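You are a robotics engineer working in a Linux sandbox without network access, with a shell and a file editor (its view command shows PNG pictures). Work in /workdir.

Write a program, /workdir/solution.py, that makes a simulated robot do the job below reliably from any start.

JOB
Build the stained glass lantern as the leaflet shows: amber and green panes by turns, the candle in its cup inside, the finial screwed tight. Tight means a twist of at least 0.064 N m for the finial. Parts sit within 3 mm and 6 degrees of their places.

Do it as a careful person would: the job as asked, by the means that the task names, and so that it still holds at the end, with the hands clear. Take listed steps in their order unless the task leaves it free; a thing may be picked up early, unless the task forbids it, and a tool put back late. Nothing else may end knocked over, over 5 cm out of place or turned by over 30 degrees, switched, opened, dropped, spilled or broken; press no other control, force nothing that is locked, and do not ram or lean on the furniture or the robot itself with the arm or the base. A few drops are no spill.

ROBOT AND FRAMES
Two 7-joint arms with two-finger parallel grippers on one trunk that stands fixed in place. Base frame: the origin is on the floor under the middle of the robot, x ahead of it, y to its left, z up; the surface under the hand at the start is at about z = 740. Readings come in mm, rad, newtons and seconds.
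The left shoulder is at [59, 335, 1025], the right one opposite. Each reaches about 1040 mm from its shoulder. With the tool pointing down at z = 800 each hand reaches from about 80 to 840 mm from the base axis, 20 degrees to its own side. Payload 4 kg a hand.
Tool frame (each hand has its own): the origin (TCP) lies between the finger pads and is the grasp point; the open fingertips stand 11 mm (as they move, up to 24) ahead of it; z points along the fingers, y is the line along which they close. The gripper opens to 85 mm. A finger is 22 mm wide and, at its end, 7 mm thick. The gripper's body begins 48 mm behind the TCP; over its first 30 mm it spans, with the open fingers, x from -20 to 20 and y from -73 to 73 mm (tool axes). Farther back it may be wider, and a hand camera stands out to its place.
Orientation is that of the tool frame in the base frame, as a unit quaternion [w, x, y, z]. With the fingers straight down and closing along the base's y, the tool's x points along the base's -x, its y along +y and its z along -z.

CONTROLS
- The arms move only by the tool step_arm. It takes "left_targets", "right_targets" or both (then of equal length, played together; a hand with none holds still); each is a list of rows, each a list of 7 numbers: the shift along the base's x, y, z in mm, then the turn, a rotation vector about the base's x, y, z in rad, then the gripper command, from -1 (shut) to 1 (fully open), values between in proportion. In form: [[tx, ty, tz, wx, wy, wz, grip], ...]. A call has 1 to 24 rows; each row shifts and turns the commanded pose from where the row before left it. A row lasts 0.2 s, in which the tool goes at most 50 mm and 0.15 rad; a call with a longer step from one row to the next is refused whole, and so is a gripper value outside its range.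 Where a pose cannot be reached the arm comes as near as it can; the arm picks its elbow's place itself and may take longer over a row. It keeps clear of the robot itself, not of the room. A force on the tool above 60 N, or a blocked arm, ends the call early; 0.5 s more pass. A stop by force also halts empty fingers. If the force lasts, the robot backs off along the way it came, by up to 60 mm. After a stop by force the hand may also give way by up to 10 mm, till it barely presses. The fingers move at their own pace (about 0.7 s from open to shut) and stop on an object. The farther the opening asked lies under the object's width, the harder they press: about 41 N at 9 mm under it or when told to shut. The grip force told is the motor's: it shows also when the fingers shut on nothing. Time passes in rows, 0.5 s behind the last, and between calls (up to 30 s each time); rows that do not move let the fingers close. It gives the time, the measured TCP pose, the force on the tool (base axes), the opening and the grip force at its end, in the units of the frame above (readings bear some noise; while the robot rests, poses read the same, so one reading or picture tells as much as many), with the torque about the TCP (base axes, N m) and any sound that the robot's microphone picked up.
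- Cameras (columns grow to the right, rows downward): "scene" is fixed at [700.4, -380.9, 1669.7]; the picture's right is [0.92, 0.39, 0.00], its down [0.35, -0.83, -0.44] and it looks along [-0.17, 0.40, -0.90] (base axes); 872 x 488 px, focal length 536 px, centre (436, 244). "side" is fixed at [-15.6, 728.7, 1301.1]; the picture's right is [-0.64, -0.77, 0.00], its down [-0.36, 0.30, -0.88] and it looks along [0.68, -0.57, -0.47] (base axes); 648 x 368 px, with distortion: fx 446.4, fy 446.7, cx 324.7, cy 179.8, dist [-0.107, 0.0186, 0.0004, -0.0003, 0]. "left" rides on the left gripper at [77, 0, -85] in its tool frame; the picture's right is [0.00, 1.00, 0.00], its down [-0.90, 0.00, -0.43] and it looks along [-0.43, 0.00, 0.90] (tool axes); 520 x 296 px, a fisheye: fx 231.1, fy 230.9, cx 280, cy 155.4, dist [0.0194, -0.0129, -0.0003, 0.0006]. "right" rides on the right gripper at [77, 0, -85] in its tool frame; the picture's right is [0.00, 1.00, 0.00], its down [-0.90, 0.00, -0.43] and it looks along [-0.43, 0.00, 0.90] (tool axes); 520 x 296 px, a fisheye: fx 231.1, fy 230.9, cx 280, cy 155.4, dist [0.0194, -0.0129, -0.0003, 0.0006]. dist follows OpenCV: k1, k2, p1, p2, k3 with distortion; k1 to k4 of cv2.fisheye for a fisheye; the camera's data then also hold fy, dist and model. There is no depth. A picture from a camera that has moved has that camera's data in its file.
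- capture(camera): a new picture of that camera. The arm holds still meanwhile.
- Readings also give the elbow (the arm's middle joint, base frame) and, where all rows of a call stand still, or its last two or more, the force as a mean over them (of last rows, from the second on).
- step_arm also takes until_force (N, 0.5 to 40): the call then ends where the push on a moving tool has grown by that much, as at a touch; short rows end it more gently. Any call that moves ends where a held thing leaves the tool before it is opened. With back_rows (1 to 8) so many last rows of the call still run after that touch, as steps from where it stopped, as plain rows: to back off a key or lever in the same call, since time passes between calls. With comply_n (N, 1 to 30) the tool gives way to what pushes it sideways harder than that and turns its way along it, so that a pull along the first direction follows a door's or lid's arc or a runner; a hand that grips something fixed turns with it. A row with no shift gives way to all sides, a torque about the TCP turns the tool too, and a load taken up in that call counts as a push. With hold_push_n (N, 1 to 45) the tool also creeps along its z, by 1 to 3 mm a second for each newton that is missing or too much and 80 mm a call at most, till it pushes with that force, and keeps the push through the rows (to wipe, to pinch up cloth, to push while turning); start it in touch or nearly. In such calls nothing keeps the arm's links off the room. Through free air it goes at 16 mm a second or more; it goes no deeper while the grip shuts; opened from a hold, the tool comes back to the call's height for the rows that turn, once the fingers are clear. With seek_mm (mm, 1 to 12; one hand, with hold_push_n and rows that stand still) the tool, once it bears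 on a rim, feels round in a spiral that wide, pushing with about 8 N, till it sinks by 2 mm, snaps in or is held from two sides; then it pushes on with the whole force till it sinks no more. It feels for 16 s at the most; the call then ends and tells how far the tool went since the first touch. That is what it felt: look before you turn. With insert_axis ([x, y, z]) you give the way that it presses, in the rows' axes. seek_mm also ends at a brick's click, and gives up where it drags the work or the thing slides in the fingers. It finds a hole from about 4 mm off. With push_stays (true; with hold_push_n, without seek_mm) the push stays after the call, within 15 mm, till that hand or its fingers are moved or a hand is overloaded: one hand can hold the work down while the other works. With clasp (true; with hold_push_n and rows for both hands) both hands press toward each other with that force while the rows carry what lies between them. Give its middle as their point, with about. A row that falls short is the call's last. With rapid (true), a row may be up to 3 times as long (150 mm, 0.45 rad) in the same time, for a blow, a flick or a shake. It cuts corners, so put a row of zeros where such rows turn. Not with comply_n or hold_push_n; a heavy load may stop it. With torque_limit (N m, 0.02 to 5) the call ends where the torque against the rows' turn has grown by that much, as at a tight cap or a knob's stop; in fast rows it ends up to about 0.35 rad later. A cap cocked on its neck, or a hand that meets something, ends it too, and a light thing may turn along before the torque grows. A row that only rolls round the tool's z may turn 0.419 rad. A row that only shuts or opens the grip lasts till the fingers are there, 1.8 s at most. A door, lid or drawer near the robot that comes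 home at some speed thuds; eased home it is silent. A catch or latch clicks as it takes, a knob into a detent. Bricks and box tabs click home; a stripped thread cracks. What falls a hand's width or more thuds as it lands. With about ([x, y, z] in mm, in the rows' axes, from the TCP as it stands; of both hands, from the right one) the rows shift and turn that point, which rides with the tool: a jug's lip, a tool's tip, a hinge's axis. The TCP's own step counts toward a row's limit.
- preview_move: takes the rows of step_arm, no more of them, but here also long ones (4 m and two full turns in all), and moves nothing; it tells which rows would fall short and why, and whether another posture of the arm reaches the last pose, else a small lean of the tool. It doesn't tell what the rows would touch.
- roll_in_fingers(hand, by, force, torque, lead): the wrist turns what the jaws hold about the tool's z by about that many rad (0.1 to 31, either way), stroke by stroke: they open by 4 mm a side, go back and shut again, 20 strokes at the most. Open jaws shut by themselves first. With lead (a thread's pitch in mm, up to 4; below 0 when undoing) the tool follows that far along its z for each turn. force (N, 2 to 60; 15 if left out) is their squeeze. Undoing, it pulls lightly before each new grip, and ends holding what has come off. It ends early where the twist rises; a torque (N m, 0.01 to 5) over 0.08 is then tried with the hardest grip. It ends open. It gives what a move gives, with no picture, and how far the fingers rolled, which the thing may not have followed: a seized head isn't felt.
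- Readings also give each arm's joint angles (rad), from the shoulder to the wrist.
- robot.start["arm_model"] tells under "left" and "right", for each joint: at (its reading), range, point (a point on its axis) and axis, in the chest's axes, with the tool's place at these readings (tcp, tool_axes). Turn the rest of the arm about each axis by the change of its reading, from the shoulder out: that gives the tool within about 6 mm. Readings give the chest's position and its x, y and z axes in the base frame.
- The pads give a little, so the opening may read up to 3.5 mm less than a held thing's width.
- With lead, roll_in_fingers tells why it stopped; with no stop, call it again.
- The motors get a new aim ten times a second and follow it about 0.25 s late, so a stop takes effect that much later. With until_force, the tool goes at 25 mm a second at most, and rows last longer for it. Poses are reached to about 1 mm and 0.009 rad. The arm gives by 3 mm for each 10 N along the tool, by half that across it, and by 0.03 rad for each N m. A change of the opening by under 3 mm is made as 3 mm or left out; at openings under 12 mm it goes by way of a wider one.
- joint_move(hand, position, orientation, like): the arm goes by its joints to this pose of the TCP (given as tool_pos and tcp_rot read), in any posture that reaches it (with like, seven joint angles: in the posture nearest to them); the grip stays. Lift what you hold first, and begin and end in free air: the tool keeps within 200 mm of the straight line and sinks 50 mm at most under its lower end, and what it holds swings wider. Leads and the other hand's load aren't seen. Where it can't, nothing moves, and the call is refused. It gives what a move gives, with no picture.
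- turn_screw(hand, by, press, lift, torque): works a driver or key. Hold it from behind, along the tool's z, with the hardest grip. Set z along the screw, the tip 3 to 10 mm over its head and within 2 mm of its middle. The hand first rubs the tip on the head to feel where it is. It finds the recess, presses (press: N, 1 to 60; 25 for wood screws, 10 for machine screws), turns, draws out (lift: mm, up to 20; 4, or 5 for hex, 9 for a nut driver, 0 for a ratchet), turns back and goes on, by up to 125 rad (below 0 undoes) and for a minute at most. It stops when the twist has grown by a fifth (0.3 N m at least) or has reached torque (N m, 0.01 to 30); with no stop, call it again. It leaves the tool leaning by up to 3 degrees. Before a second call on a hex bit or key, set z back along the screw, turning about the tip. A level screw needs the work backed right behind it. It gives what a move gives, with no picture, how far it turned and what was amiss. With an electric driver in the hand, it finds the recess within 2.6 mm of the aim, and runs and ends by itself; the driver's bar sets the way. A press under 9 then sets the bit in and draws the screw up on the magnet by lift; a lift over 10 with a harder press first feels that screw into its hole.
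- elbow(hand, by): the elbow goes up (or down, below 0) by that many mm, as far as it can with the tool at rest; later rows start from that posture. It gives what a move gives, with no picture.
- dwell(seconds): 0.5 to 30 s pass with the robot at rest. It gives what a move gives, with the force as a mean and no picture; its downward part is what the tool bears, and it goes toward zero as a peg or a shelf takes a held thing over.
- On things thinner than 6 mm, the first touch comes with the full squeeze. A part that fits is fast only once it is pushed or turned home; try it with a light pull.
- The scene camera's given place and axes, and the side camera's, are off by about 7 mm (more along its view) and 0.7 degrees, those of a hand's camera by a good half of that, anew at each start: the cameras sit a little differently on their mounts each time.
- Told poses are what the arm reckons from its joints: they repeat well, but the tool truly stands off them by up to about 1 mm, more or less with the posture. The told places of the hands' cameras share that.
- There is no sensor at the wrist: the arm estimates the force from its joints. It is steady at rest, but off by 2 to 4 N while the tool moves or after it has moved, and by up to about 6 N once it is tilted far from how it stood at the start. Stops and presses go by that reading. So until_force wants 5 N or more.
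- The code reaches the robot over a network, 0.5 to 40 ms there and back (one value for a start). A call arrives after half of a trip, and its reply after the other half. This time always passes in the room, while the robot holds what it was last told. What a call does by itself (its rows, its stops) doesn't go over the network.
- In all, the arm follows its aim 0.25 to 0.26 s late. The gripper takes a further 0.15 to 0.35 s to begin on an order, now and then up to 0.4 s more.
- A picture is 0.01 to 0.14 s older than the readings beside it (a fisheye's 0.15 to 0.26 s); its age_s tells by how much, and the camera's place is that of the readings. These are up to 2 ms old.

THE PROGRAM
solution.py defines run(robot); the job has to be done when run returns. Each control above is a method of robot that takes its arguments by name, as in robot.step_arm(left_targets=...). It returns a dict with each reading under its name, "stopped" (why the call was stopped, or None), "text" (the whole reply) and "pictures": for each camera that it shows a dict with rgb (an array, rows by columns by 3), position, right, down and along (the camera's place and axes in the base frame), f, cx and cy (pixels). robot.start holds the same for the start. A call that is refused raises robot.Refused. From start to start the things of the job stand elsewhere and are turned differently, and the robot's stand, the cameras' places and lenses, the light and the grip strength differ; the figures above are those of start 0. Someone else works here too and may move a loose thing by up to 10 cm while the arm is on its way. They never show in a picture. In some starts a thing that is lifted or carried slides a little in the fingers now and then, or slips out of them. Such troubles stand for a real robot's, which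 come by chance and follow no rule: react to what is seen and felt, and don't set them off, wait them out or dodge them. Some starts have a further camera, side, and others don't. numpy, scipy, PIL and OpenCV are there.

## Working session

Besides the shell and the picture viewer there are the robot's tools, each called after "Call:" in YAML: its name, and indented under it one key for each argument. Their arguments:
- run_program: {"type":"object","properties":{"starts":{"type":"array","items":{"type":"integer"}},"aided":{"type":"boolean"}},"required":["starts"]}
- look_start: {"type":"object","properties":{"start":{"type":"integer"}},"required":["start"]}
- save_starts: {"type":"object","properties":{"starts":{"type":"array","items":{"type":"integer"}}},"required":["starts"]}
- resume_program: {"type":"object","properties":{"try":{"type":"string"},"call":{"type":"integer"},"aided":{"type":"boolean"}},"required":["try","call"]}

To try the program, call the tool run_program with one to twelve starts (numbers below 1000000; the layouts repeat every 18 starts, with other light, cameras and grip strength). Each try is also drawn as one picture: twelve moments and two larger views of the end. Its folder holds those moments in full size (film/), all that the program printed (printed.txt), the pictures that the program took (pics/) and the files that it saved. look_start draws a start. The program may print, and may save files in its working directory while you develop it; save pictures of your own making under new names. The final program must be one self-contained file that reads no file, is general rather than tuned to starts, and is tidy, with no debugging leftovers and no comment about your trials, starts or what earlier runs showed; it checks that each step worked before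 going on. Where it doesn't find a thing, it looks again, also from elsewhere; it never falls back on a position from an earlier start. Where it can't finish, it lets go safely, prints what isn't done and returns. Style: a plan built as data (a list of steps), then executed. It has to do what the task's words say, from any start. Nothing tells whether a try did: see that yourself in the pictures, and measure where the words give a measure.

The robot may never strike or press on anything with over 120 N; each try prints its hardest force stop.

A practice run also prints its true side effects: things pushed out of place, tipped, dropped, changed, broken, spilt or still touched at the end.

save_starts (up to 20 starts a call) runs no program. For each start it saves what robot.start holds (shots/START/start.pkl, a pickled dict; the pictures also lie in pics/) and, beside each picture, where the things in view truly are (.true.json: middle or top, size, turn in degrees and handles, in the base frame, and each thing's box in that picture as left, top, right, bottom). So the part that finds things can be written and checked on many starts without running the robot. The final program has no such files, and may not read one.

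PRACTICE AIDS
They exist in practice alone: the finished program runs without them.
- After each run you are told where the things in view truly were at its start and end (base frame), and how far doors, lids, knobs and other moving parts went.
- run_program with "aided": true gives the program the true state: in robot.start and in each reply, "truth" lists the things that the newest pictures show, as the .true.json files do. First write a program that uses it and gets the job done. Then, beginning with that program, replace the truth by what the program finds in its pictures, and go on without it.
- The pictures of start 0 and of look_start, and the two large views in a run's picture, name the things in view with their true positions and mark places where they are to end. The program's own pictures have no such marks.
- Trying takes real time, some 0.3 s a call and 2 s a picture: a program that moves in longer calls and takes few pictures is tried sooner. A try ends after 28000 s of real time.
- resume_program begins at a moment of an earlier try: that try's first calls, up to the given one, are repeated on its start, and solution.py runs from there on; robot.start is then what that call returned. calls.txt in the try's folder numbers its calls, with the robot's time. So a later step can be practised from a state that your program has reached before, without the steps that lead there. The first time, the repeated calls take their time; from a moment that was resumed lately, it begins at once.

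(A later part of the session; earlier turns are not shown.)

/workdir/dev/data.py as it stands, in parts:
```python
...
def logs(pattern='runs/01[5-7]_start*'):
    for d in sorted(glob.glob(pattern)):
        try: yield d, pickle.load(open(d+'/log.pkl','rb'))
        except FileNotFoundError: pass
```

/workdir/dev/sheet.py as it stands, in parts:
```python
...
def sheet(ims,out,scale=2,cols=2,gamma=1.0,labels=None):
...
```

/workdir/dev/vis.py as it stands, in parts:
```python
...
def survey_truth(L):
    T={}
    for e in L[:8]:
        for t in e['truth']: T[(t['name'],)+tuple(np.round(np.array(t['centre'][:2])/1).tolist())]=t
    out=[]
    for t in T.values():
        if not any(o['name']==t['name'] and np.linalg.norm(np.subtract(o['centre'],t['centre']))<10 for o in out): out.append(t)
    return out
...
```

```bash
cd /workdir && cat dev/base_job.py dev/base_things.py
```

```text
# ------------------------------------------------------------------------------------------ job

def gap(points, things):
    """How far each point is from the things, taken as reaching down to the table."""
    least = np.full(len(points), np.inf)
    for solid in (solid for thing in things for solid in thing.solids):
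        corners = cv2.convexHull(solid[:, :2].astype(np.float32))[:, 0]
        sides = np.roll(corners, -1, axis=0) - corners
        offsets = points[:, None, :2] - corners
        along = np.clip((offsets * sides).sum(2) / (sides ** 2).sum(1), 0, 1)
        level = norm(offsets - along[..., None] * sides, axis=2).min(1)
        inside = (sides[:, 0] * offsets[..., 1] > sides[:, 1] * offsets[..., 0]).all(1)
        least = np.minimum(least, np.maximum(np.where(inside, -level, level), points[:, 2] - solid[:, 2].max()))
    return least


def hand_points(width):
    """Points on the outside of the hand, in the tool frame."""
    tip, half = fingertip(width), width / 2
    fingers = [box((-11, 0, 11), (-y, y), (z,)) for y, z in
               ((half, tip), (half + 7, tip), (half + 13, tip - 12), (half + 20, tip - 38))]
    body = box((-20, 20), np.linspace(-half - 31, half + 31, 7), (-48,))
    camera = box((-60, 60, 80, 100), (-22, 0, 22), (-65, -105))
    wrist = prism(8, *((48, z) for z in range(-100, -311, -35)))
    return np.vstack([*fingers, body, camera, wrist])


class Job:
    def __init__(self, robot):
        self.robot = robot
        self.left, self.right = self.arms = Arm(robot, "left"), Arm(robot, "right")
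        self.table = 740.0
        self.things = {name: Thing(name, name) for name in ("frame", "cup", "candle", "roof", "finial")}
        self.fitted = []

    def look(self, arm, tag=''):
        arm.rest()
        r = self.robot.capture(camera=arm.side)
        LOG.append(dict(tag=tag, side=arm.side, tool=arm.pose, w=arm.width, pic=r['pictures'][arm.side], truth=r['truth'],
                        held=arm.held and arm.held.name, hold=arm.hold, belief={n: t.pose for n, t in self.things.items()}))
        return r['truth']

    def see(self, thing, truth):
        poses = true_poses(thing, truth)
        if not poses: return False
        P = min(poses, key=lambda P: norm(place(P) - place(thing.pose)))
        d = norm(place(P) - place(thing.pose))
        if norm((place(P) - place(thing.pose))[:2]) > 4: print('MOVED', thing.name, place(thing.pose).round(1), place(P))
        thing.pose = P
        return True

    def locate(self, thing, arm, tag):
        if not self.see(thing, self.look(arm, tag)): raise Setback('not seen ' + thing.name)

    def others(self, *skipped):
        held = [arm.held for arm in self.arms]
        return [t for t in self.things.values() if t.pose is not None and t not in skipped and t not in held]

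    def level(self, arm):
        top = max(solid[:, 2].max() for thing in self.others() for solid in thing.solids)
        hang = 24 if arm.held is None else max(apply(arm.hold, s)[:, 2].max() for s in SHAPES[arm.held.kind])
        return top + max(hang, 24) + 12

    def over(self, arm, pose):
        return arm.within_reach(at_height(pose, max(self.level(arm), pose[2, 3])))

    def rise(self, arm):
        if arm.pose[2, 3] < self.level(arm) - 3:
            arm.move(self.over(arm, arm.pose))

    def park_pose(self, arm):
        return pointing_down(330, 480 if arm is self.left else -370, self.table + 270, 90 * arm.sign)

    def park(self, arm):
        if norm(place(arm.pose) - place(self.park_pose(arm))) > 20:
            self.rise(arm)
            arm.move(self.park_pose(arm))
            arm.call("elbow", by=100)

    def travel(self, arm, pose):
        self.park(self.left if arm is self.right else self.right)
        self.rise(arm)
        arm.move(self.over(arm, pose))

    def survey(self):
        truth = []
        for arm, stops in ((self.right, [(560, -100, 300, -60), (560, -330, 300, -150), (420, -330, 220, -250), (520, -200, 200, -90)]),
                           (self.left, [(560, 120, 300, 20), (580, 450, 300, 140), (420, 400, 220, 260), (520, 250, 200, 90)])):
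            for x, y, z, yaw in stops:
                arm.move(pointing_down(x, y, self.table + z, yaw))
                truth += self.look(arm, 'survey')
            self.things['frame'].pose = true_poses(self.things['frame'], truth)[0]
            self.park(arm)
        truth = list({(t['name'], round(t['centre'][0] / 8), round(t['centre'][1] / 8)): t for t in truth}.values())
        for t in list(self.things.values()): t.pose = true_poses(t, truth)[-1]
        for colour in ('amber', 'green'):
            poses = sorted(true_poses(Thing(colour + ' pane', 'pane'), truth), key=lambda P: P[0, 3])
            for k, P in enumerate(poses):
                n = f'{colour} pane {k + 1}'; self.things[n] = Thing(n, 'pane', P)
            n = colour + ' rack'; self.things[n] = Thing(n, 'rack', at_height(poses[1], self.table))

    def choose_grip(self, arms, thing, grips, opening, lift):
        """The arm and the grip (tool pose in the thing's frame) with the most room that is in reach."""
        options = []
        for (rank, arm), (cost, grip) in itertools.product(enumerate(arms), grips):
            tool = thing.pose @ grip
            room = gap(apply(tool, hand_points(opening)), self.others(thing)).min()
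            if room > 1:
                options.append((cost + 6 * rank - min(room, 20) + 3 * tool[0, 0] + arm.course([tool], 2000, 1.2)[1][0], len(options), arm, grip))
        for _, _, arm, grip in sorted(options):
            tool = thing.pose @ grip
            self.park(self.left if arm is self.right else self.right)
            if arm.can_pass([self.over(arm, tool), shift(z=lift) @ tool, tool]):
                return arm, grip
        raise Setback(f"no hand can get at the {thing.name}")

    def take(self, thing, arms, grips, opening, width, lift=45):
        for _ in range(4):
            arm, grip = self.choose_grip(arms, thing, grips, opening, lift)
            expected = thing.pose
            self.travel(arm, thing.pose @ grip)
            arm.jaws(opening)
            self.locate(thing, arm, 'far ' + thing.name)
            if norm(place(thing.pose) - place(expected)) > 15: continue
            near = shift(z=lift) @ thing.pose @ grip
            if near[2, 3] < arm.pose[2, 3] - 15:
                arm.move(near, step=20)
                self.locate(thing, arm, 'near ' + thing.name)
                if norm(place(thing.pose) - place(expected)) > 15: continue
            tool = thing.pose @ grip
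            arm.settle(shift(z=lift) @ tool)
            if arm.feel(place(tool) - place(arm.pose), force=8) and arm.pose[2, 3] > tool[2, 3] + 4:
                raise Setback(f"the fingers met something at the {thing.name}")
            arm.jaws(width - 12)
            if abs(arm.width - width) > 3.5: raise Setback(f'grip on {thing.name} reads {arm.width}')
            arm.held, arm.hold = thing, inv(arm.pose) @ thing.pose
            arm.hold[1, 3] += inv(grip)[1, 3] - arm.hold[1, 3]
            self.see_held(arm, self.look(arm, 'grip ' + thing.name))
            return arm
        raise Setback(f"the {thing.name} keeps moving")

    def lift(self, arm):
        arm.move(shift(z=32) @ arm.pose, step=10)
        self.rise(arm)

    def see_held(self, arm, truth):
        thing = arm.held
        thing.pose = arm.pose @ arm.hold
        name = TRUE_NAME.get(thing.kind) or thing.name.split()[0] + ' pane'
        c = [t for t in truth if t['name'] == name]
        if not c: print('held not seen'); return
        mid = apply(thing.pose, [0, 0, c[0]['size'][2] / 2])
        t = min(c, key=lambda t: norm(t['centre'] - mid))
        d = inv(arm.pose)[:3, :3] @ (t['centre'] - mid)
        if norm(d) > 1.6 and thing.kind != 'frame' or 4 < t['tilt'] < 86: print('  SLID', thing.name, 'off in tool', d.round(1), 'tilt', t['tilt'], 'w', arm.width)
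        if thing.kind != 'frame': arm.hold = shift(d[0], 0, d[2]) @ arm.hold

    def let_go(self, arm, opening):
        arm.held.pose = arm.pose @ arm.hold
        arm.held = None
        arm.jaws(opening)
        arm.move(arm.pose @ shift(z=-30), step=12)

    def fit(self, arm, base, seats, entry, travel_end, opening, aside=False):
        """Puts the held thing on its seat on base. seats: (cost, pose of the thing in base's frame)."""
        thing = arm.held
        tool = lambda seat, up: shift(z=up) @ base.pose @ seat @ inv(arm.hold)
        for cost, seat in sorted(seats, key=lambda s: s[0] + arm.course([tool(s[1], 0)], 2000, 1.2)[1][0]):
            if arm.can_pass([self.over(arm, tool(seat, 0)), tool(seat, entry), tool(seat, travel_end)]): break
        else: raise Setback('no way to the seat')
        if aside:
            side = tool(seat, entry) @ shift(y=190 * np.sign(tool(seat, 0)[:3, 1] @ (arm.shoulder - place(base.pose))))
            self.travel(arm, side)
            self.locate(base, arm, 'aside ' + thing.name)
        self.travel(arm, tool(seat, entry))
        for attempt in range(4):
            arm.move(tool(seat, entry), step=15)
            truth = self.look(arm, 'hover ' + thing.name)
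            self.see(base, truth); self.see_held(arm, truth)
            arm.settle(tool(seat, entry))
            stop = arm.feel([0, 0, travel_end - entry + 3])
            stop = stop or arm.feel([0, 0, -9], step=1, force=5)
            short = arm.pose[2, 3] - tool(seat, travel_end)[2, 3]
            if short > 2: print('  fit', thing.name, 'stop', stop, 'short %.1f' % short, place(arm.pose))
            if short < 3: break
        else: raise Setback('does not go in')
        return seat

    def release(self, arm, opening):
        thing = arm.held
        arm.feel([0, 0, 1.2])
        self.let_go(arm, opening)
        self.rise(arm)
        self.see(thing, self.look(arm, 'done ' + thing.name))
        if 0: print('  done', thing.name, (inv(self.things['frame'].pose) @ thing.pose)[:3, 3].round(1))
        self.fitted.append(thing)

    def round_grips(self, height):
        return [(0, pointing_down(0, 0, height, yaw)) for yaw in range(0, 360, 15)]

    def by_distance(self, thing):
        return sorted(self.arms, key=lambda arm: norm((place(thing.pose) - arm.shoulder)[:2]))

    def fit_round(self, name, height, width, seat_z):
        thing, frame = self.things[name], self.things['frame']
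        arms = self.by_distance(thing)
        ok = [a for a in arms if norm((place(frame.pose) - a.shoulder)[:2]) < 690 and norm((place(thing.pose) - a.shoulder)[:2]) < 700]
        if not ok:
            self.fetch_frame(arms[:1], 680)
            ok = arms[:1]
        arm = self.take(thing, ok, self.round_grips(height), width + 22, width)
        self.lift(arm)
        own = bearing((DOWN @ arm.hold)[:3, 0])
        seats = [(0, shift(z=seat_z) @ turn_z(yaw + own)) for yaw in range(0, 360, 60)]
        self.fit(arm, frame, seats, 127 - seat_z, 0, width + 12)
        self.release(arm, width + 12)

    def fetch_frame(self, arms=None, radius=605):
        arms = arms or self.arms
        frame = self.things['frame']
        xs, ys = np.arange(390, 800, 5.0), np.arange(-200, 250, 5.0)
        grid = box(xs, ys, (self.table,))
        near = np.max([norm(grid[:, :2] - arm.shoulder[:2], axis=1) for arm in arms], axis=0) < radius
        room = gap(grid, self.others(frame, *self.fitted)) - 83
        start = norm(grid[:, :2] - place(frame.pose)[:2], axis=1).argmin()
        if near[start]: return
        todo, came = [(0.0, start, None)], {}
        while todo:
            cost, node, parent = heapq.heappop(todo)
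            if node in came: continue
            came[node] = parent
            if near[node] and room[node] > 12: break
            for dx, dy in itertools.product((-1, 0, 1), repeat=2):
                i, j = node // len(ys) + dx, node % len(ys) + dy
                if 0 <= i < len(xs) and 0 <= j < len(ys) and room[i * len(ys) + j] > min(room[start] - 1, 3):
                    heapq.heappush(todo, (cost + np.hypot(dx, dy) * (1 + max(20 - room[i * len(ys) + j], 0) / 4), i * len(ys) + j, node))
        else: raise Setback('no way for the frame')
        path = [node]
        while came[path[-1]] is not None: path.append(came[path[-1]])
        path = grid[path[::6][::-1], :2]
        print('drag', place(frame.pose), path.tolist())
        ahead = bearing(path[-1] - place(frame.pose)[:2]) - bearing(frame.pose[:3, 0])
        grips = [(abs(wrap(a - ahead)) / 5, turn_z(a) @ pointing_down(65, 0, 114, yaw)) for a in range(0, 360, 60) for yaw in (90, -90)]
        arm = self.take(frame, self.by_distance(frame), grips, 40, 14, lift=40)
        offset = place(arm.pose)[:2] - place(frame.pose)[:2]
        for point in path:
            if arm.feel([*(point + offset - place(arm.pose)[:2]), 0], step=5, force=15): raise Setback('the frame is stuck')
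        self.see_held(arm, self.look(arm, 'dragged'))
        old = frame.pose
        self.let_go(arm, 40)
        for t in self.fitted: t.pose = frame.pose @ inv(old) @ t.pose
        self.rise(arm)
        self.locate(frame, arm, 'after drag')
        print('frame at', place(frame.pose), bearing(frame.pose[:3, 0]))

    def fit_pane(self, name, face):
        pane, frame = self.things[name], self.things['frame']
        grips = [(abs(lean) / 2, pointing_down(0, 0, 102, yaw) @ turn_y(lean)) for yaw in (0, 180) for lean in (0, -12, 12)]
        arm = self.take(pane, self.by_distance(pane)[:1], grips, 72, 56)
        self.lift(arm)
        seats = []
        for flip in (0, 180):
            seat = turn_z(30 + 60 * face) @ shift(56, 0, 14) @ turn_z(flip)
            tool = seat @ inv(arm.hold)
            seats.append((10 * (tool[:2, 0] @ seat[:2, 3] > 0), seat))
        self.fit(arm, frame, seats, 113, 19, 64)
        self.release(arm, 64)

    def fit_roof(self):
        roof, frame = self.things['roof'], self.things['frame']
        grips = [(abs(lean) / 2, pointing_down(0, 0, 68, yaw) @ turn_y(lean)) for yaw in range(0, 360, 30) for lean in (0, -12, 12)]
        arm = self.take(roof, self.by_distance(roof)[:1], grips, 55, 32)
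        self.lift(arm)
        self.fit(arm, frame, [(0, shift(z=107) @ turn_z(a)) for a in range(0, 360, 60)], 20, 0, 50, aside=True)
        self.release(arm, 50)

    def set_down(self, arm, pose, opening):
        tool = pose @ inv(arm.hold)
        self.travel(arm, tool)
        self.see_held(arm, self.look(arm, 'carry ' + arm.held.name))
        arm.move(shift(z=30) @ tool, step=20)
        arm.feel([0, 0, -25]) or arm.feel([0, 0, -12], step=1, force=5)
        print('  set down', arm.pose[2, 3] - tool[2, 3])
        arm.feel([0, 0, 1.0])
        self.let_go(arm, opening)

    def stand_finial(self):
        finial, arm = self.things['finial'], self.left
        lying = lambda x, y, yaw: shift(x, y, self.table + 12.5) @ turn_z(yaw) @ turn_y(-90) @ shift(z=-23)
        slant = turn_y(90) @ pointing_down(-9.5, 0, -2.5, 180) @ turn_y(45) @ shift(z=-24)
        best = []
        for x, y, side in itertools.product(range(360, 520, 20), range(0, 300, 20), (90, -90)):
            if norm([x, y] - self.right.shoulder[:2]) > 650 or norm([x, y] - arm.shoulder[:2]) < 380: continue
            pose = lying(x, y, bearing([x, y] - arm.shoulder[:2]) + side)
            stood = shift(x, y, self.table) @ turn_z(bearing(-pose[:3, 2])) @ turn_y(0)
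            tools = [pose @ slant, stood @ slant]
            room = min(gap(apply(t, hand_points(45)), self.others(finial)).min() for t in tools)
            best.append((-min(room, 40) + (side < 0), len(best), pose, stood))
        _, _, pose, stood = min(best)
        grips = [(0, turn_y(90) @ pointing_down(-20, 0, 15, yaw)) for yaw in (0, 180)]
        carrier = self.take(finial, self.by_distance(finial)[:1], grips, 45, 24.5)
        self.lift(carrier)
        self.set_down(carrier, pose, 45)
        self.take(finial, [arm], [(0, slant)], 45, 24.5)
        arm.move(shift(z=50) @ arm.pose, step=10)
        tool = stood @ inv(arm.hold)
        arm.move(shift(z=50) @ tool)
        self.see_held(arm, self.look(arm, 'turned'))
        arm.feel([0, 0, -45]) or arm.feel([0, 0, -12], step=1, force=5)
        print('  stood', arm.pose[2, 3] - tool[2, 3])
        arm.feel([0, 0, 1.0])
        self.let_go(arm, 45)
        arm.move(shift(z=20) @ arm.pose)
        self.locate(finial, arm, 'stood')
        arm.move(shift(z=70) @ finial.pose @ pointing_down(0, 0, 50, bearing((inv(finial.pose) @ arm.pose)[:3, 1]) - 90))

    def screw_finial(self):
        finial, roof = self.things['finial'], self.things['roof']
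        arm = self.take(finial, [self.left], self.round_grips(29), 45, 24.5)
        self.lift(arm)
        self.fit(arm, roof, [(0, shift(z=70) @ turn_z(a)) for a in range(0, 360, 30)], 18, 0, 45)
        arm.held = None
        total = 0
        for _ in range(1):
            r = arm.call('roll_in_fingers', by=6.3, force=15, torque=0.15, lead=1.0)
            total += r['fingers rolled']
            print('  rolled', r['fingers rolled'], r['strokes'], r['stopped'], r['time_s'])
            if r['stopped']: break
        arm.jaws(50)
        arm.move(shift(z=50) @ arm.pose, step=12)
        self.see(finial, self.look(arm, 'screwed'))
        print('  finial', (inv(self.things['frame'].pose) @ finial.pose)[:3, 3].round(1))
        self.park(arm)


PLAN = [
    ("survey", Job.survey, ()),
    ("cup", Job.fit_round, ("cup", 30, 44, 34)),
    ("candle", Job.fit_round, ("candle", 45.5, 37.5, 37)),
    ("frame", Job.fetch_frame, ()),
    *[(f"amber {k}", Job.fit_pane, (f"amber pane {k + 1}", 2 * k)) for k in range(3)],
    *[(f"green {k}", Job.fit_pane, (f"green pane {k + 1}", 2 * k + 1)) for k in range(3)],
    ("roof", Job.fit_roof, ()),
    ("stand", Job.stand_finial, ()),
    ("screw", Job.screw_finial, ()),
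]
LOG = []

class Spy:
    def __init__(s, robot): s.robot, s.start, s.Refused, s.t = robot, robot.start, robot.Refused, 0
    def __getattr__(s, name):
        def call(**kw):
            r = getattr(s.robot, name)(**kw)
            s.t = r.get('time_s', s.t)
            extra = [l for l in r['text'].split('\n') if not l.startswith(('left_', 'right_', 'left joints', 'right joints', 'time_s', 'chest', 'stops so', 'hardest', 'stopped in row', 'taken', 'every row'))]
            if extra and name != 'elbow': print('   >>', name, s.t, extra)
            return r
        return call

def run(robot):
    import pickle, traceback, time
    spy = Spy(robot); t0 = time.time()
    job = Job(spy)
    for name, action, arguments in PLAN:
        print('==', name, spy.t, round(time.time() - t0), end=' ')
        try:
            action(job, *arguments)
        except Exception:
            print('FAIL', traceback.format_exc()[-300:])
            for arm in job.arms:
                T = job.look(arm, 'fail'); print(place(arm.pose), arm.width, [(t['name'], t['centre'], t['tilt']) for t in T if t['tilt'] > 4 or arm.held and arm.held.kind in t['name']])
                if arm.held and arm.width < 10: arm.held = None
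                if arm.held: job.let_go(arm, 85)
                job.rise(arm); job.look(arm, 'fail')
    pickle.dump(LOG, open('log.pkl', 'wb'))


# --------------------------------------------------------------------------------------- shapes

def prism(corners, *rings):
    """A convex solid through regular polygons, each given as (radius, z)."""
    angles = np.linspace(0, 2 * np.pi, corners, endpoint=False)
    return np.array([[r * np.cos(a), r * np.sin(a), z] for r, z in rings for a in angles])


def box(x, y, z):
    return np.array(list(itertools.product(x, y, z)), float)


SHAPES = {
    "frame": [prism(6, (83, 0), (83, 14)), prism(6, (71, 14), (71, 115))],
    "cup": [prism(16, (22.5, 0), (22.5, 24))],
    "candle": [prism(16, (19, 0), (19, 35))],
    "pane": [box((-2, 2), (-28, 28), (0, 100))],
    "rack": [box((-70, 70), (-36, 36), (0, 28))],
    "roof": [prism(6, (82, 0), (82, 10), (16, 50)), prism(16, (16, 50), (16, 76))],
    "finial": [prism(16, (12.5, 0), (12.5, 46))],
}


@dataclass(eq=False)
class Thing:
    name: str
    kind: str
    pose: np.ndarray = None

    @property
    def solids(self):
        return [apply(self.pose, solid) for solid in SHAPES[self.kind]]


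TRUE_NAME = {'frame': 'lantern frame', 'cup': 'candle cup', 'candle': 'lantern candle', 'roof': 'lantern roof', 'finial': 'finial', 'rack': 'pane rack'}
def true_poses(thing, truth):
    name = TRUE_NAME.get(thing.kind) or thing.name.split()[0] + ' pane'
    out = []
    for t in truth:
        if t['name'] != name: continue
        yaw = t['yaw'] + (90 if thing.kind in ('pane', 'rack') else 0)
        if thing.pose is not None:
            period = {'pane': 180, 'rack': 180, 'frame': 60, 'roof': 60}.get(thing.kind, 1e-6)
            old = bearing(thing.pose[:3, 1]) - 90
            yaw = old + wrap(yaw - old, period)
        if t['tilt'] > 45 and thing.kind == 'finial':
            if thing.pose is None: P = shift(*t['centre']) @ turn_z(t['yaw']) @ turn_y(-90) @ shift(z=-23)
            else:
                P = thing.pose.copy(); P[:3, 3] = t['centre']; P = P @ shift(z=-23)
        else:
            if t['tilt'] > 20: print('TILTED', t); continue
            P = shift(*t['centre']) @ turn_z(yaw) @ shift(z=-t['size'][2] / 2)
        out.append(P)
    return out
```

```bash
cd /workdir && cat dev/vis.py dev/data.py dev/sheet.py tmp/t1.py tmp/v2.py; cat start0/pics/000_scene.true.json 2>/dev/null | head -150
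```

```text
"""dev helpers: load the sources, build views and true scenes from logs"""
import sys,types,pickle,numpy as np,cv2
sys.path.insert(0,'dev')
from data import *
from sheet import sheet
np.set_printoptions(precision=2,suppress=True,linewidth=220)
def load(files=('10_geometry','15_things','20_arm','30_vision'),edit=None):
    m=types.ModuleType('sol'); sys.modules['sol']=m
    s=''.join(open(f'src/{f}.py').read() for f in files)
    if edit: s=edit(s)
    exec(compile(s,'sol','exec'),m.__dict__); return m
S=load()
class FakeArm:
    def __init__(s,side): s.side=side; s.mount=np.eye(4)
def mkview(e,arms,table=740.):
    a=arms[e['side']]; a.pose=e['tool']; a.width=e['w']; v=S.View(a,e['pic'],table); v.raw=e['pic']['rgb']; v.tag=e['tag']; return v
KIND={'lantern frame':'frame','candle cup':'cup','lantern candle':'candle','lantern roof':'roof','finial':'finial','pane rack':'rack','amber pane':'amber','green pane':'green'}
def true_things(truth,lying_ok=True):
    out=[]
    for t in truth:
        k=KIND.get(t['name'])
        if not k: continue
        yaw=t['yaw']+(90 if k in('amber','green','rack') else 0)
        if t['tilt']>45 and k=='finial' and lying_ok: P=S.shift(*t['centre'])@S.turn_z(yaw)@S.turn_y(-90)@S.shift(z=-23)
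        elif t['tilt']>20: continue
        else:
            P=S.shift(*t['centre'])@S.turn_z(yaw)@S.shift(z=-t['size'][2]/2)
            if abs(P[2,3]-740)<1.1: P[2,3]=740
        out.append(S.Thing(k,S.SHAPES[k],P))
    return out
def survey_truth(L):
    T={}
    for e in L[:8]:
        for t in e['truth']: T[(t['name'],)+tuple(np.round(np.array(t['centre'][:2])/1).tolist())]=t
    out=[]
    for t in T.values():
        if not any(o['name']==t['name'] and np.linalg.norm(np.subtract(o['centre'],t['centre']))<10 for o in out): out.append(t)
    return out
def draw(view,things,which=None,scale=3,crop=None,gamma=0.75):
    im=(255*(view.raw/255.)**gamma).astype(np.uint8)
    im=cv2.resize(im,None,fx=scale,fy=scale,interpolation=cv2.INTER_CUBIC)
    for t in (which or things):
        o=S.Outline(t,view,[x for x in things if x is not t])
        if len(o.points)<1: continue
        px,n=o.pixels(); off,cl,_=o.measure(1.5)
        for p,f,c in zip(px,off,cl):
            cv2.circle(im,tuple(np.round(((p+.5)*scale-.5)*16).astype(int).tolist()),14,(0,255,0) if c>.2 and abs(f)<1.3 else (255,0,0),-1,cv2.LINE_AA,4)
    if crop is not None:
        x0,y0,x1,y1=[int(c*scale) for c in crop]; im=im[y0:y1,x0:x1]
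    return im
def on_table(t): return (S.shift(*t.middle),[10,10,.01,1e-4,1e-4,.2])
import glob,pickle,re,numpy as np
def logs(pattern='runs/01[5-7]_start*'):
    for d in sorted(glob.glob(pattern)):
        try: yield d, pickle.load(open(d+'/log.pkl','rb'))
        except FileNotFoundError: pass
import sys,pickle,cv2,numpy as np
def sheet(ims,out,scale=2,cols=2,gamma=1.0,labels=None):
    o=[]
    for k,im in enumerate(ims):
        im=(255*(im/255.)**gamma).astype(np.uint8)
        im=cv2.resize(im[...,::-1],None,fx=scale,fy=scale,interpolation=cv2.INTER_CUBIC)
        if labels: cv2.putText(im,str(labels[k]),(5,18),0,0.6,(0,255,255),2)
        o.append(im)
    while len(o)%cols: o.append(o[0]*0)
    cv2.imwrite(out,np.vstack([np.hstack(o[i:i+cols]) for i in range(0,len(o),cols)]))
import sys,time; sys.path.insert(0,'dev')
from vis import *
for d,L in logs('runs/017_start2[46]'):
    arms={s:FakeArm(s) for s in('left','right')}
    t0=time.time(); V=[mkview(e,arms) for e in L[:8]]; t1=time.time()
    T=true_things(survey_truth(L)); P0={t:t.pose for t in T}
    free={t:on_table(t) for t in T if t.name not in('amber','green')}
    q=S.adjust(free,V,T,calibrate=True)
    print(d,t1-t0,time.time()-t1)
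    for t in free: print(t.name,round(q[t],2),(t.pose-P0[t])[:3,3],np.degrees(S.rotation_vector(t.pose@S.inv(P0[t]))))
    for a in arms.values(): print(a.side,a.mount[:3,3],np.degrees(S.rotation_vector(a.mount)))
sheet([draw(V[k],T) for k in (3,7)],'tmp/a.png',scale=1,cols=1)
import sys; sys.path.insert(0,'dev')
from data import *; from sheet import *
tags=sys.argv[2].split(','); ims=[];lab=[]
for s in sys.argv[1].split(','):
    d,L=next(logs(f'runs/*_start{s}'))
    for t in tags:
        e=[e for e in L if e['tag']==t][0]; ims.append(e['pic']['rgb'][:,90:470]); lab.append(s+' '+t)
sheet(ims,'tmp/a.png',scale=1.25,cols=4,labels=lab)
```

View /workdir/start0/pics/000_scene.png

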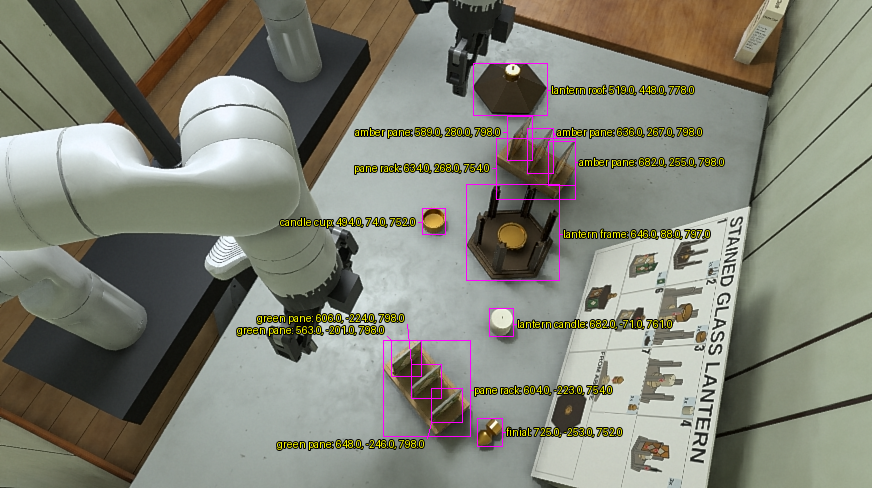

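View /workdir/tmp/leaf.png

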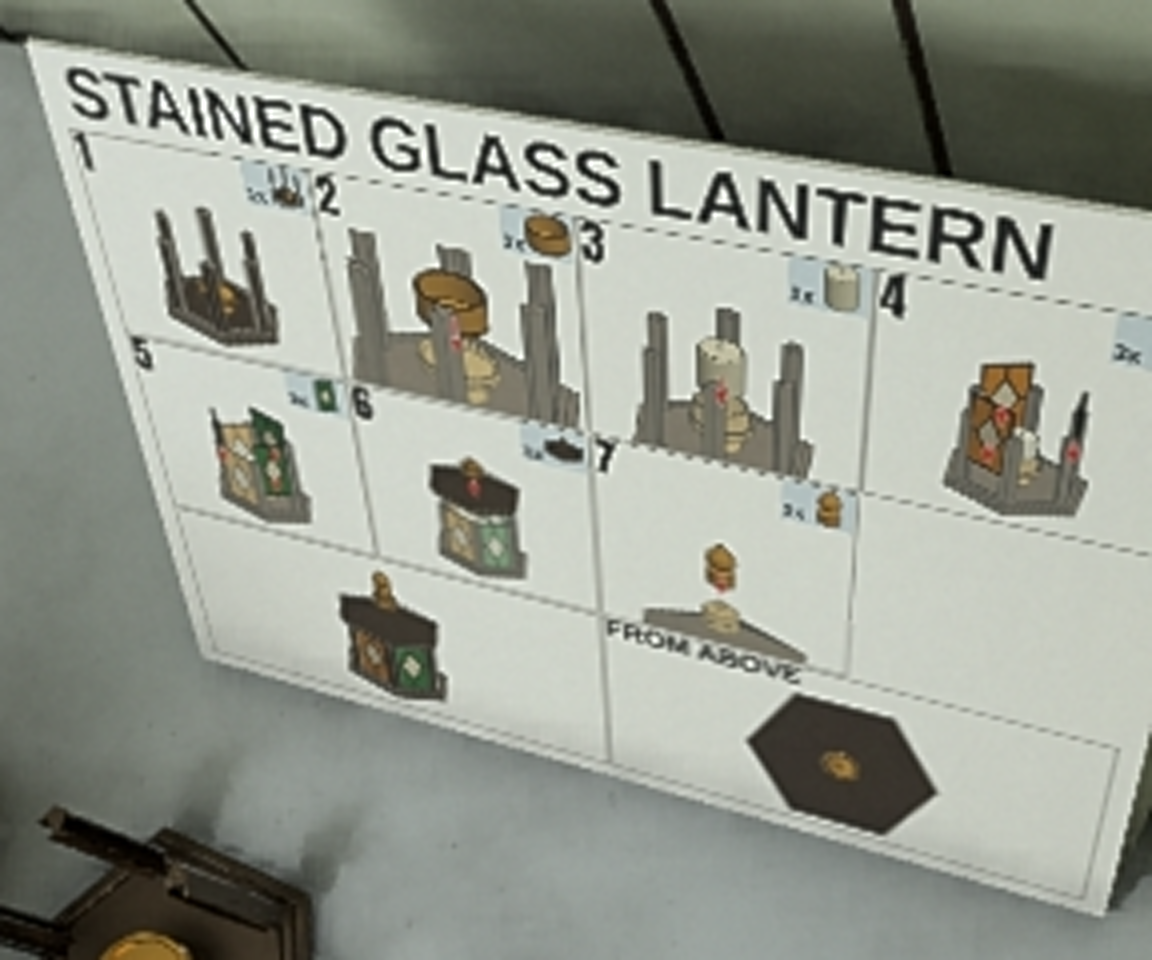

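```bash
cd /workdir && python - <<'E'
import sys; sys.path.insert(0,'dev')
from vis import *
d,L=next(logs('runs/017_start26'))
print([e['tag'] for e in L])
for t in survey_truth(L): print(t)
print({k:(v if k!='rgb' else v.shape) for k,v in L[0]['pic'].items()})
sheet([e['pic']['rgb'] for e in L[:8]],'tmp/a.png',scale=1.5,cols=2)
E
```

```text
['survey', 'survey', 'survey', 'survey', 'survey', 'survey', 'survey', 'survey', 'far cup', 'near cup', 'grip cup', 'hover cup', 'done cup', 'far candle', 'near candle', 'grip candle', 'hover candle', 'done candle', 'far frame', 'grip frame', 'dragged', 'after drag', 'far amber pane 1', 'grip amber pane 1', 'hover amber pane 1', 'done amber pane 1', 'far amber pane 2', 'grip amber pane 2', 'hover amber pane 2', 'done amber pane 2', 'far amber pane 3', 'grip amber pane 3', 'hover amber pane 3', 'hover amber pane 3', 'done amber pane 3', 'far green pane 1', 'grip green pane 1', 'hover green pane 1', 'done green pane 1', 'far green pane 2', 'grip green pane 2', 'hover green pane 2', 'done green pane 2', 'far green pane 3', 'grip green pane 3', 'hover green pane 3', 'hover green pane 3', 'done green pane 3', 'far roof', 'near roof', 'grip roof', 'aside roof', 'hover roof', 'done roof', 'far finial', 'near finial', 'grip finial', 'carry finial', 'far finial', 'near finial', 'grip finial', 'turned', 'stood', 'far finial', 'near finial', 'grip finial', 'hover finial', 'screwed']
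{'name': 'lantern frame', 'centre': [681.0, 66.0, 797.0], 'size': [166.0, 144.0, 115.0], 'yaw': 48.0, 'tilt': 0, 'foot_top_z': [740.0, 855.0]}
{'name': 'candle cup', 'centre': [508.0, 175.0, 752.0], 'size': [45.0, 45.0, 24.0], 'yaw': 123.0, 'tilt': 0, 'foot_top_z': [740.0, 764.0]}
{'name': 'lantern candle', 'centre': [418.0, 62.0, 761.0], 'size': [38.0, 38.0, 42.0], 'yaw': -80.0, 'tilt': 0, 'foot_top_z': [740.0, 782.0]}
{'name': 'amber pane', 'centre': [657.0, 287.0, 798.0], 'size': [56.0, 4.0, 100.0], 'yaw': -85.0, 'tilt': 2, 'foot_top_z': [748.0, 848.0]}
{'name': 'amber pane', 'centre': [705.0, 291.0, 798.0], 'size': [56.0, 4.0, 100.0], 'yaw': -85.0, 'tilt': 2, 'foot_top_z': [748.0, 848.0]}
{'name': 'amber pane', 'centre': [753.0, 295.0, 798.0], 'size': [56.0, 4.0, 100.0], 'yaw': -85.0, 'tilt': 2, 'foot_top_z': [748.0, 848.0]}
{'name': 'green pane', 'centre': [522.0, -156.0, 798.0], 'size': [56.0, 4.0, 100.0], 'yaw': -79.0, 'tilt': 2, 'foot_top_z': [748.0, 848.0]}
{'name': 'green pane', 'centre': [569.0, -146.0, 798.0], 'size': [56.0, 4.0, 100.0], 'yaw': -79.0, 'tilt': 2, 'foot_top_z': [748.0, 848.0]}
{'name': 'green pane', 'centre': [616.0, -137.0, 798.0], 'size': [56.0, 4.0, 100.0], 'yaw': -79.0, 'tilt': 2, 'foot_top_z': [748.0, 848.0]}
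{'name': 'lantern roof', 'centre': [480.0, 515.0, 778.0], 'size': [164.0, 142.0, 76.0], 'yaw': -176.0, 'tilt': 0, 'foot_top_z': [740.0, 816.0]}
{'name': 'finial', 'centre': [538.0, -284.0, 752.0], 'size': [25.0, 25.0, 46.0], 'yaw': -61.0, 'tilt': 89, 'foot_top_z': [739.0, 765.0]}
{'name': 'pane rack', 'centre': [567.0, -147.0, 754.0], 'size': [72.0, 140.0, 28.0], 'yaw': -79.0, 'tilt': 0, 'foot_top_z': [740.0, 768.0]}
{'name': 'lantern leaflet', 'centre': [906.0, 90.0, 873.0], 'size': [420.0, 193.0, 265.0], 'yaw': -90.0, 'tilt': 0, 'foot_top_z': [740.0, 1005.0]}
{'name': 'pane rack', 'centre': [704.0, 291.0, 754.0], 'size': [72.0, 140.0, 28.0], 'yaw': -85.0, 'tilt': 0, 'foot_top_z': [740.0, 768.0]}
{'position': array([ 520.9,  -34. , 1124.9]), 'right': array([ 0.87,  0.5 , -0.  ]), 'down': array([ 0.45, -0.78,  0.43]), 'along': array([ 0.21, -0.37, -0.9 ]), 'f': 231.1, 'cx': 280.0, 'cy': 155.4, 'fy': 230.9, 'dist': array([ 0.02, -0.01, -0.  ,  0.  ]), 'model': 'fisheye', 'age_s': 0.245, 'rgb': (296, 520, 3)}
```

View /workdir/tmp/a.png

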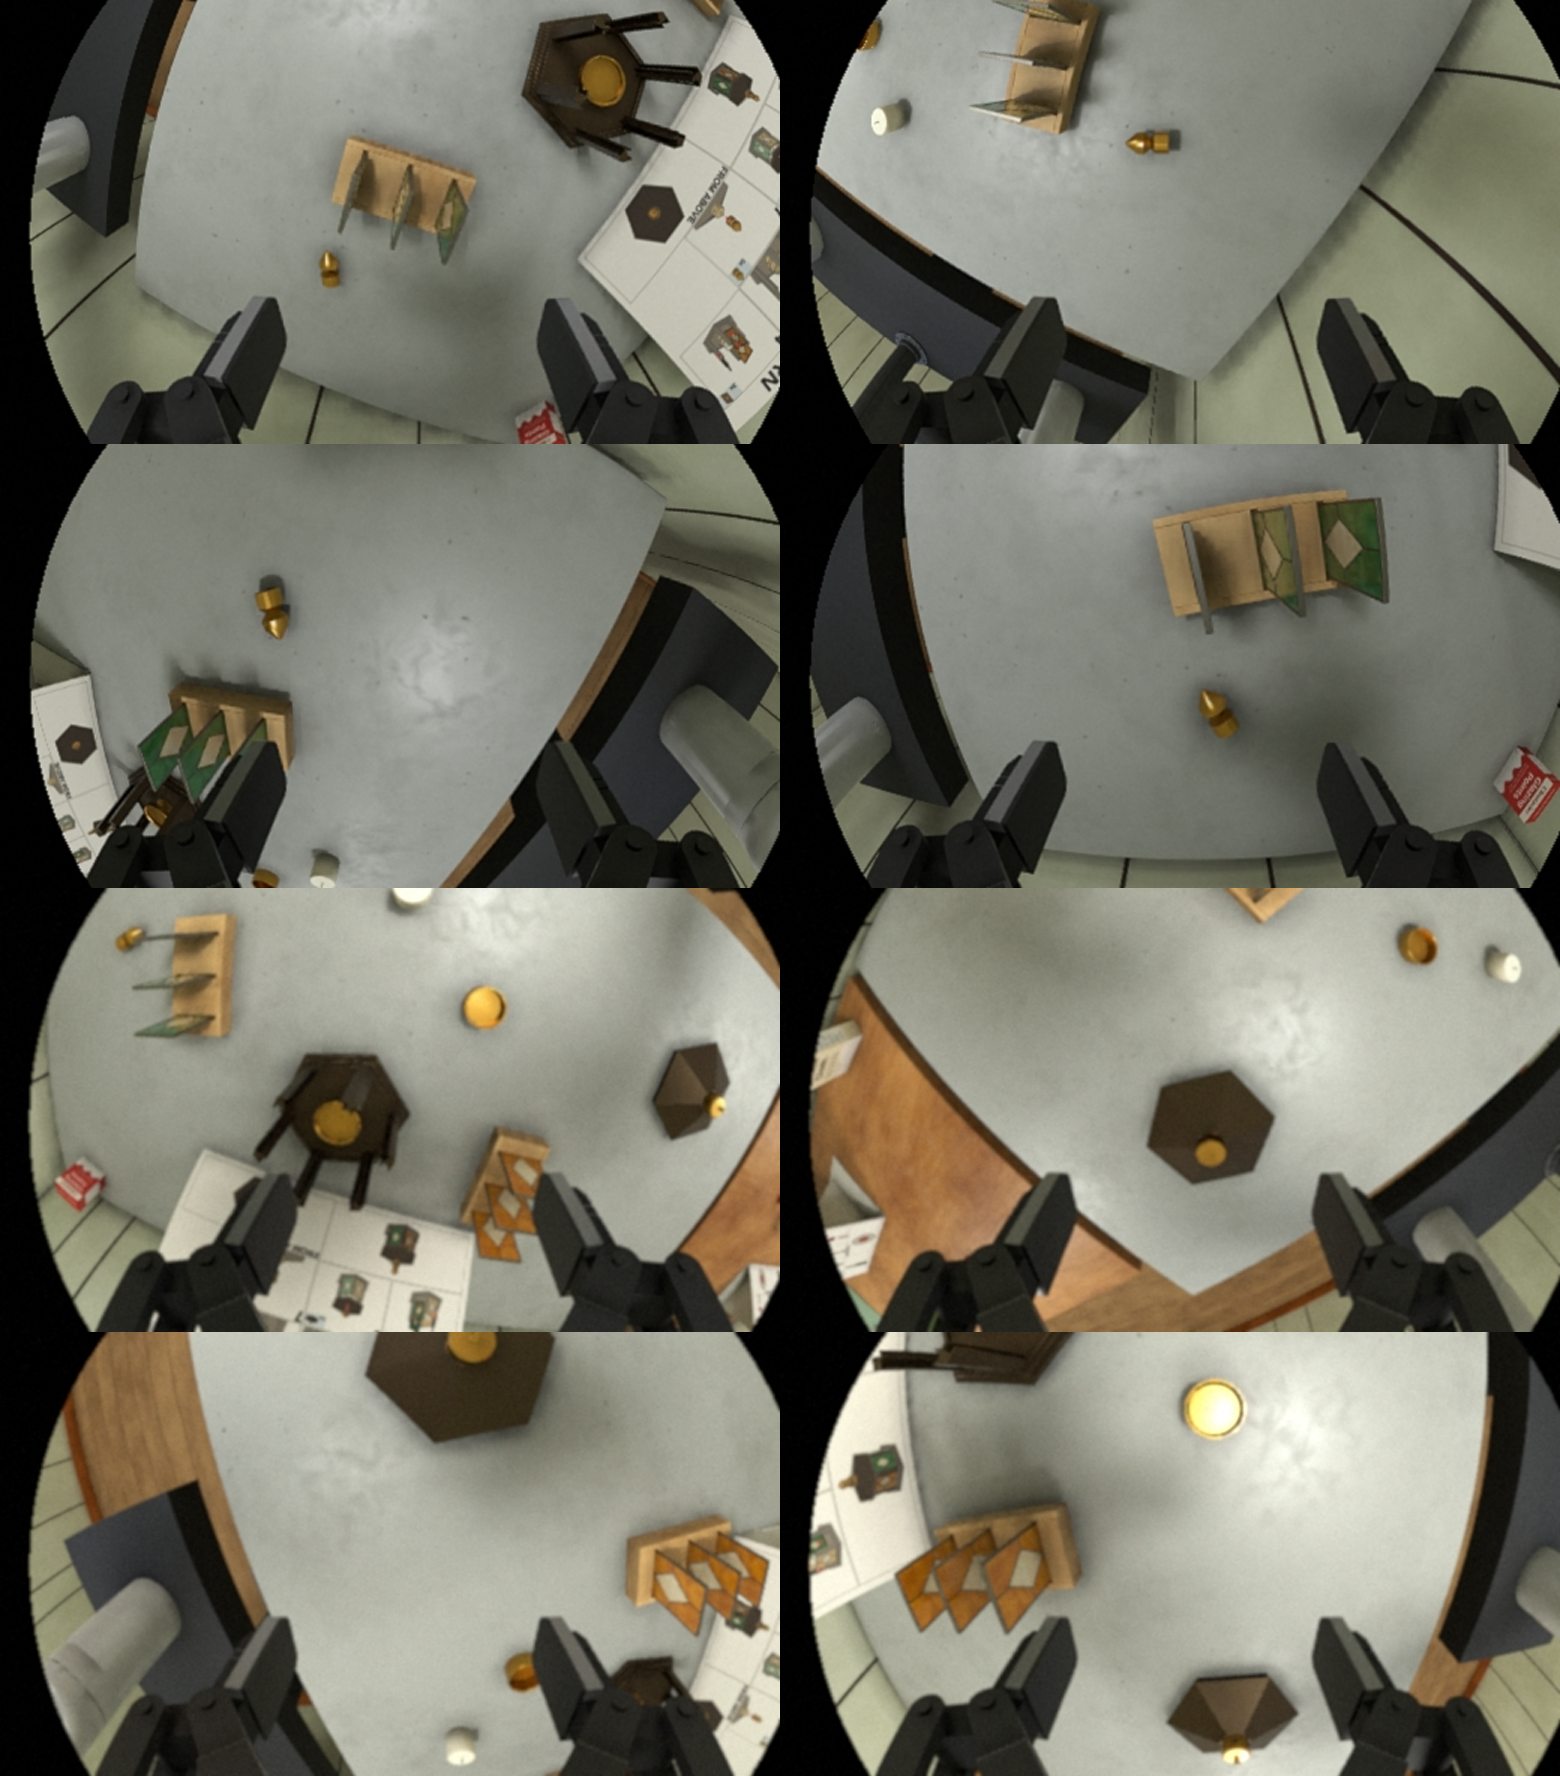

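```bash
cd /workdir && python - <<'E'
import sys; sys.path.insert(0,'dev')
from vis import *
ims=[];lab=[]
for s,tag in ((24,'hover cup'),(27,'hover cup'),(28,'far frame'),(29,'hover amber pane 1'),(31,'hover green pane 1'),(33,'aside roof')):
    try:
        d,L=next(logs(f'runs/017_start{s}'))
        e=[e for e in L if e['tag']==tag][0]; ims.append(e['pic']['rgb'][:,100:460]); lab.append(f'{s} {tag}')
    except Exception as ex: print(s,tag,ex)
sheet(ims,'tmp/a.png',scale=2.2,cols=2,gamma=0.6,labels=lab)
E
```

```text
(no output)
```

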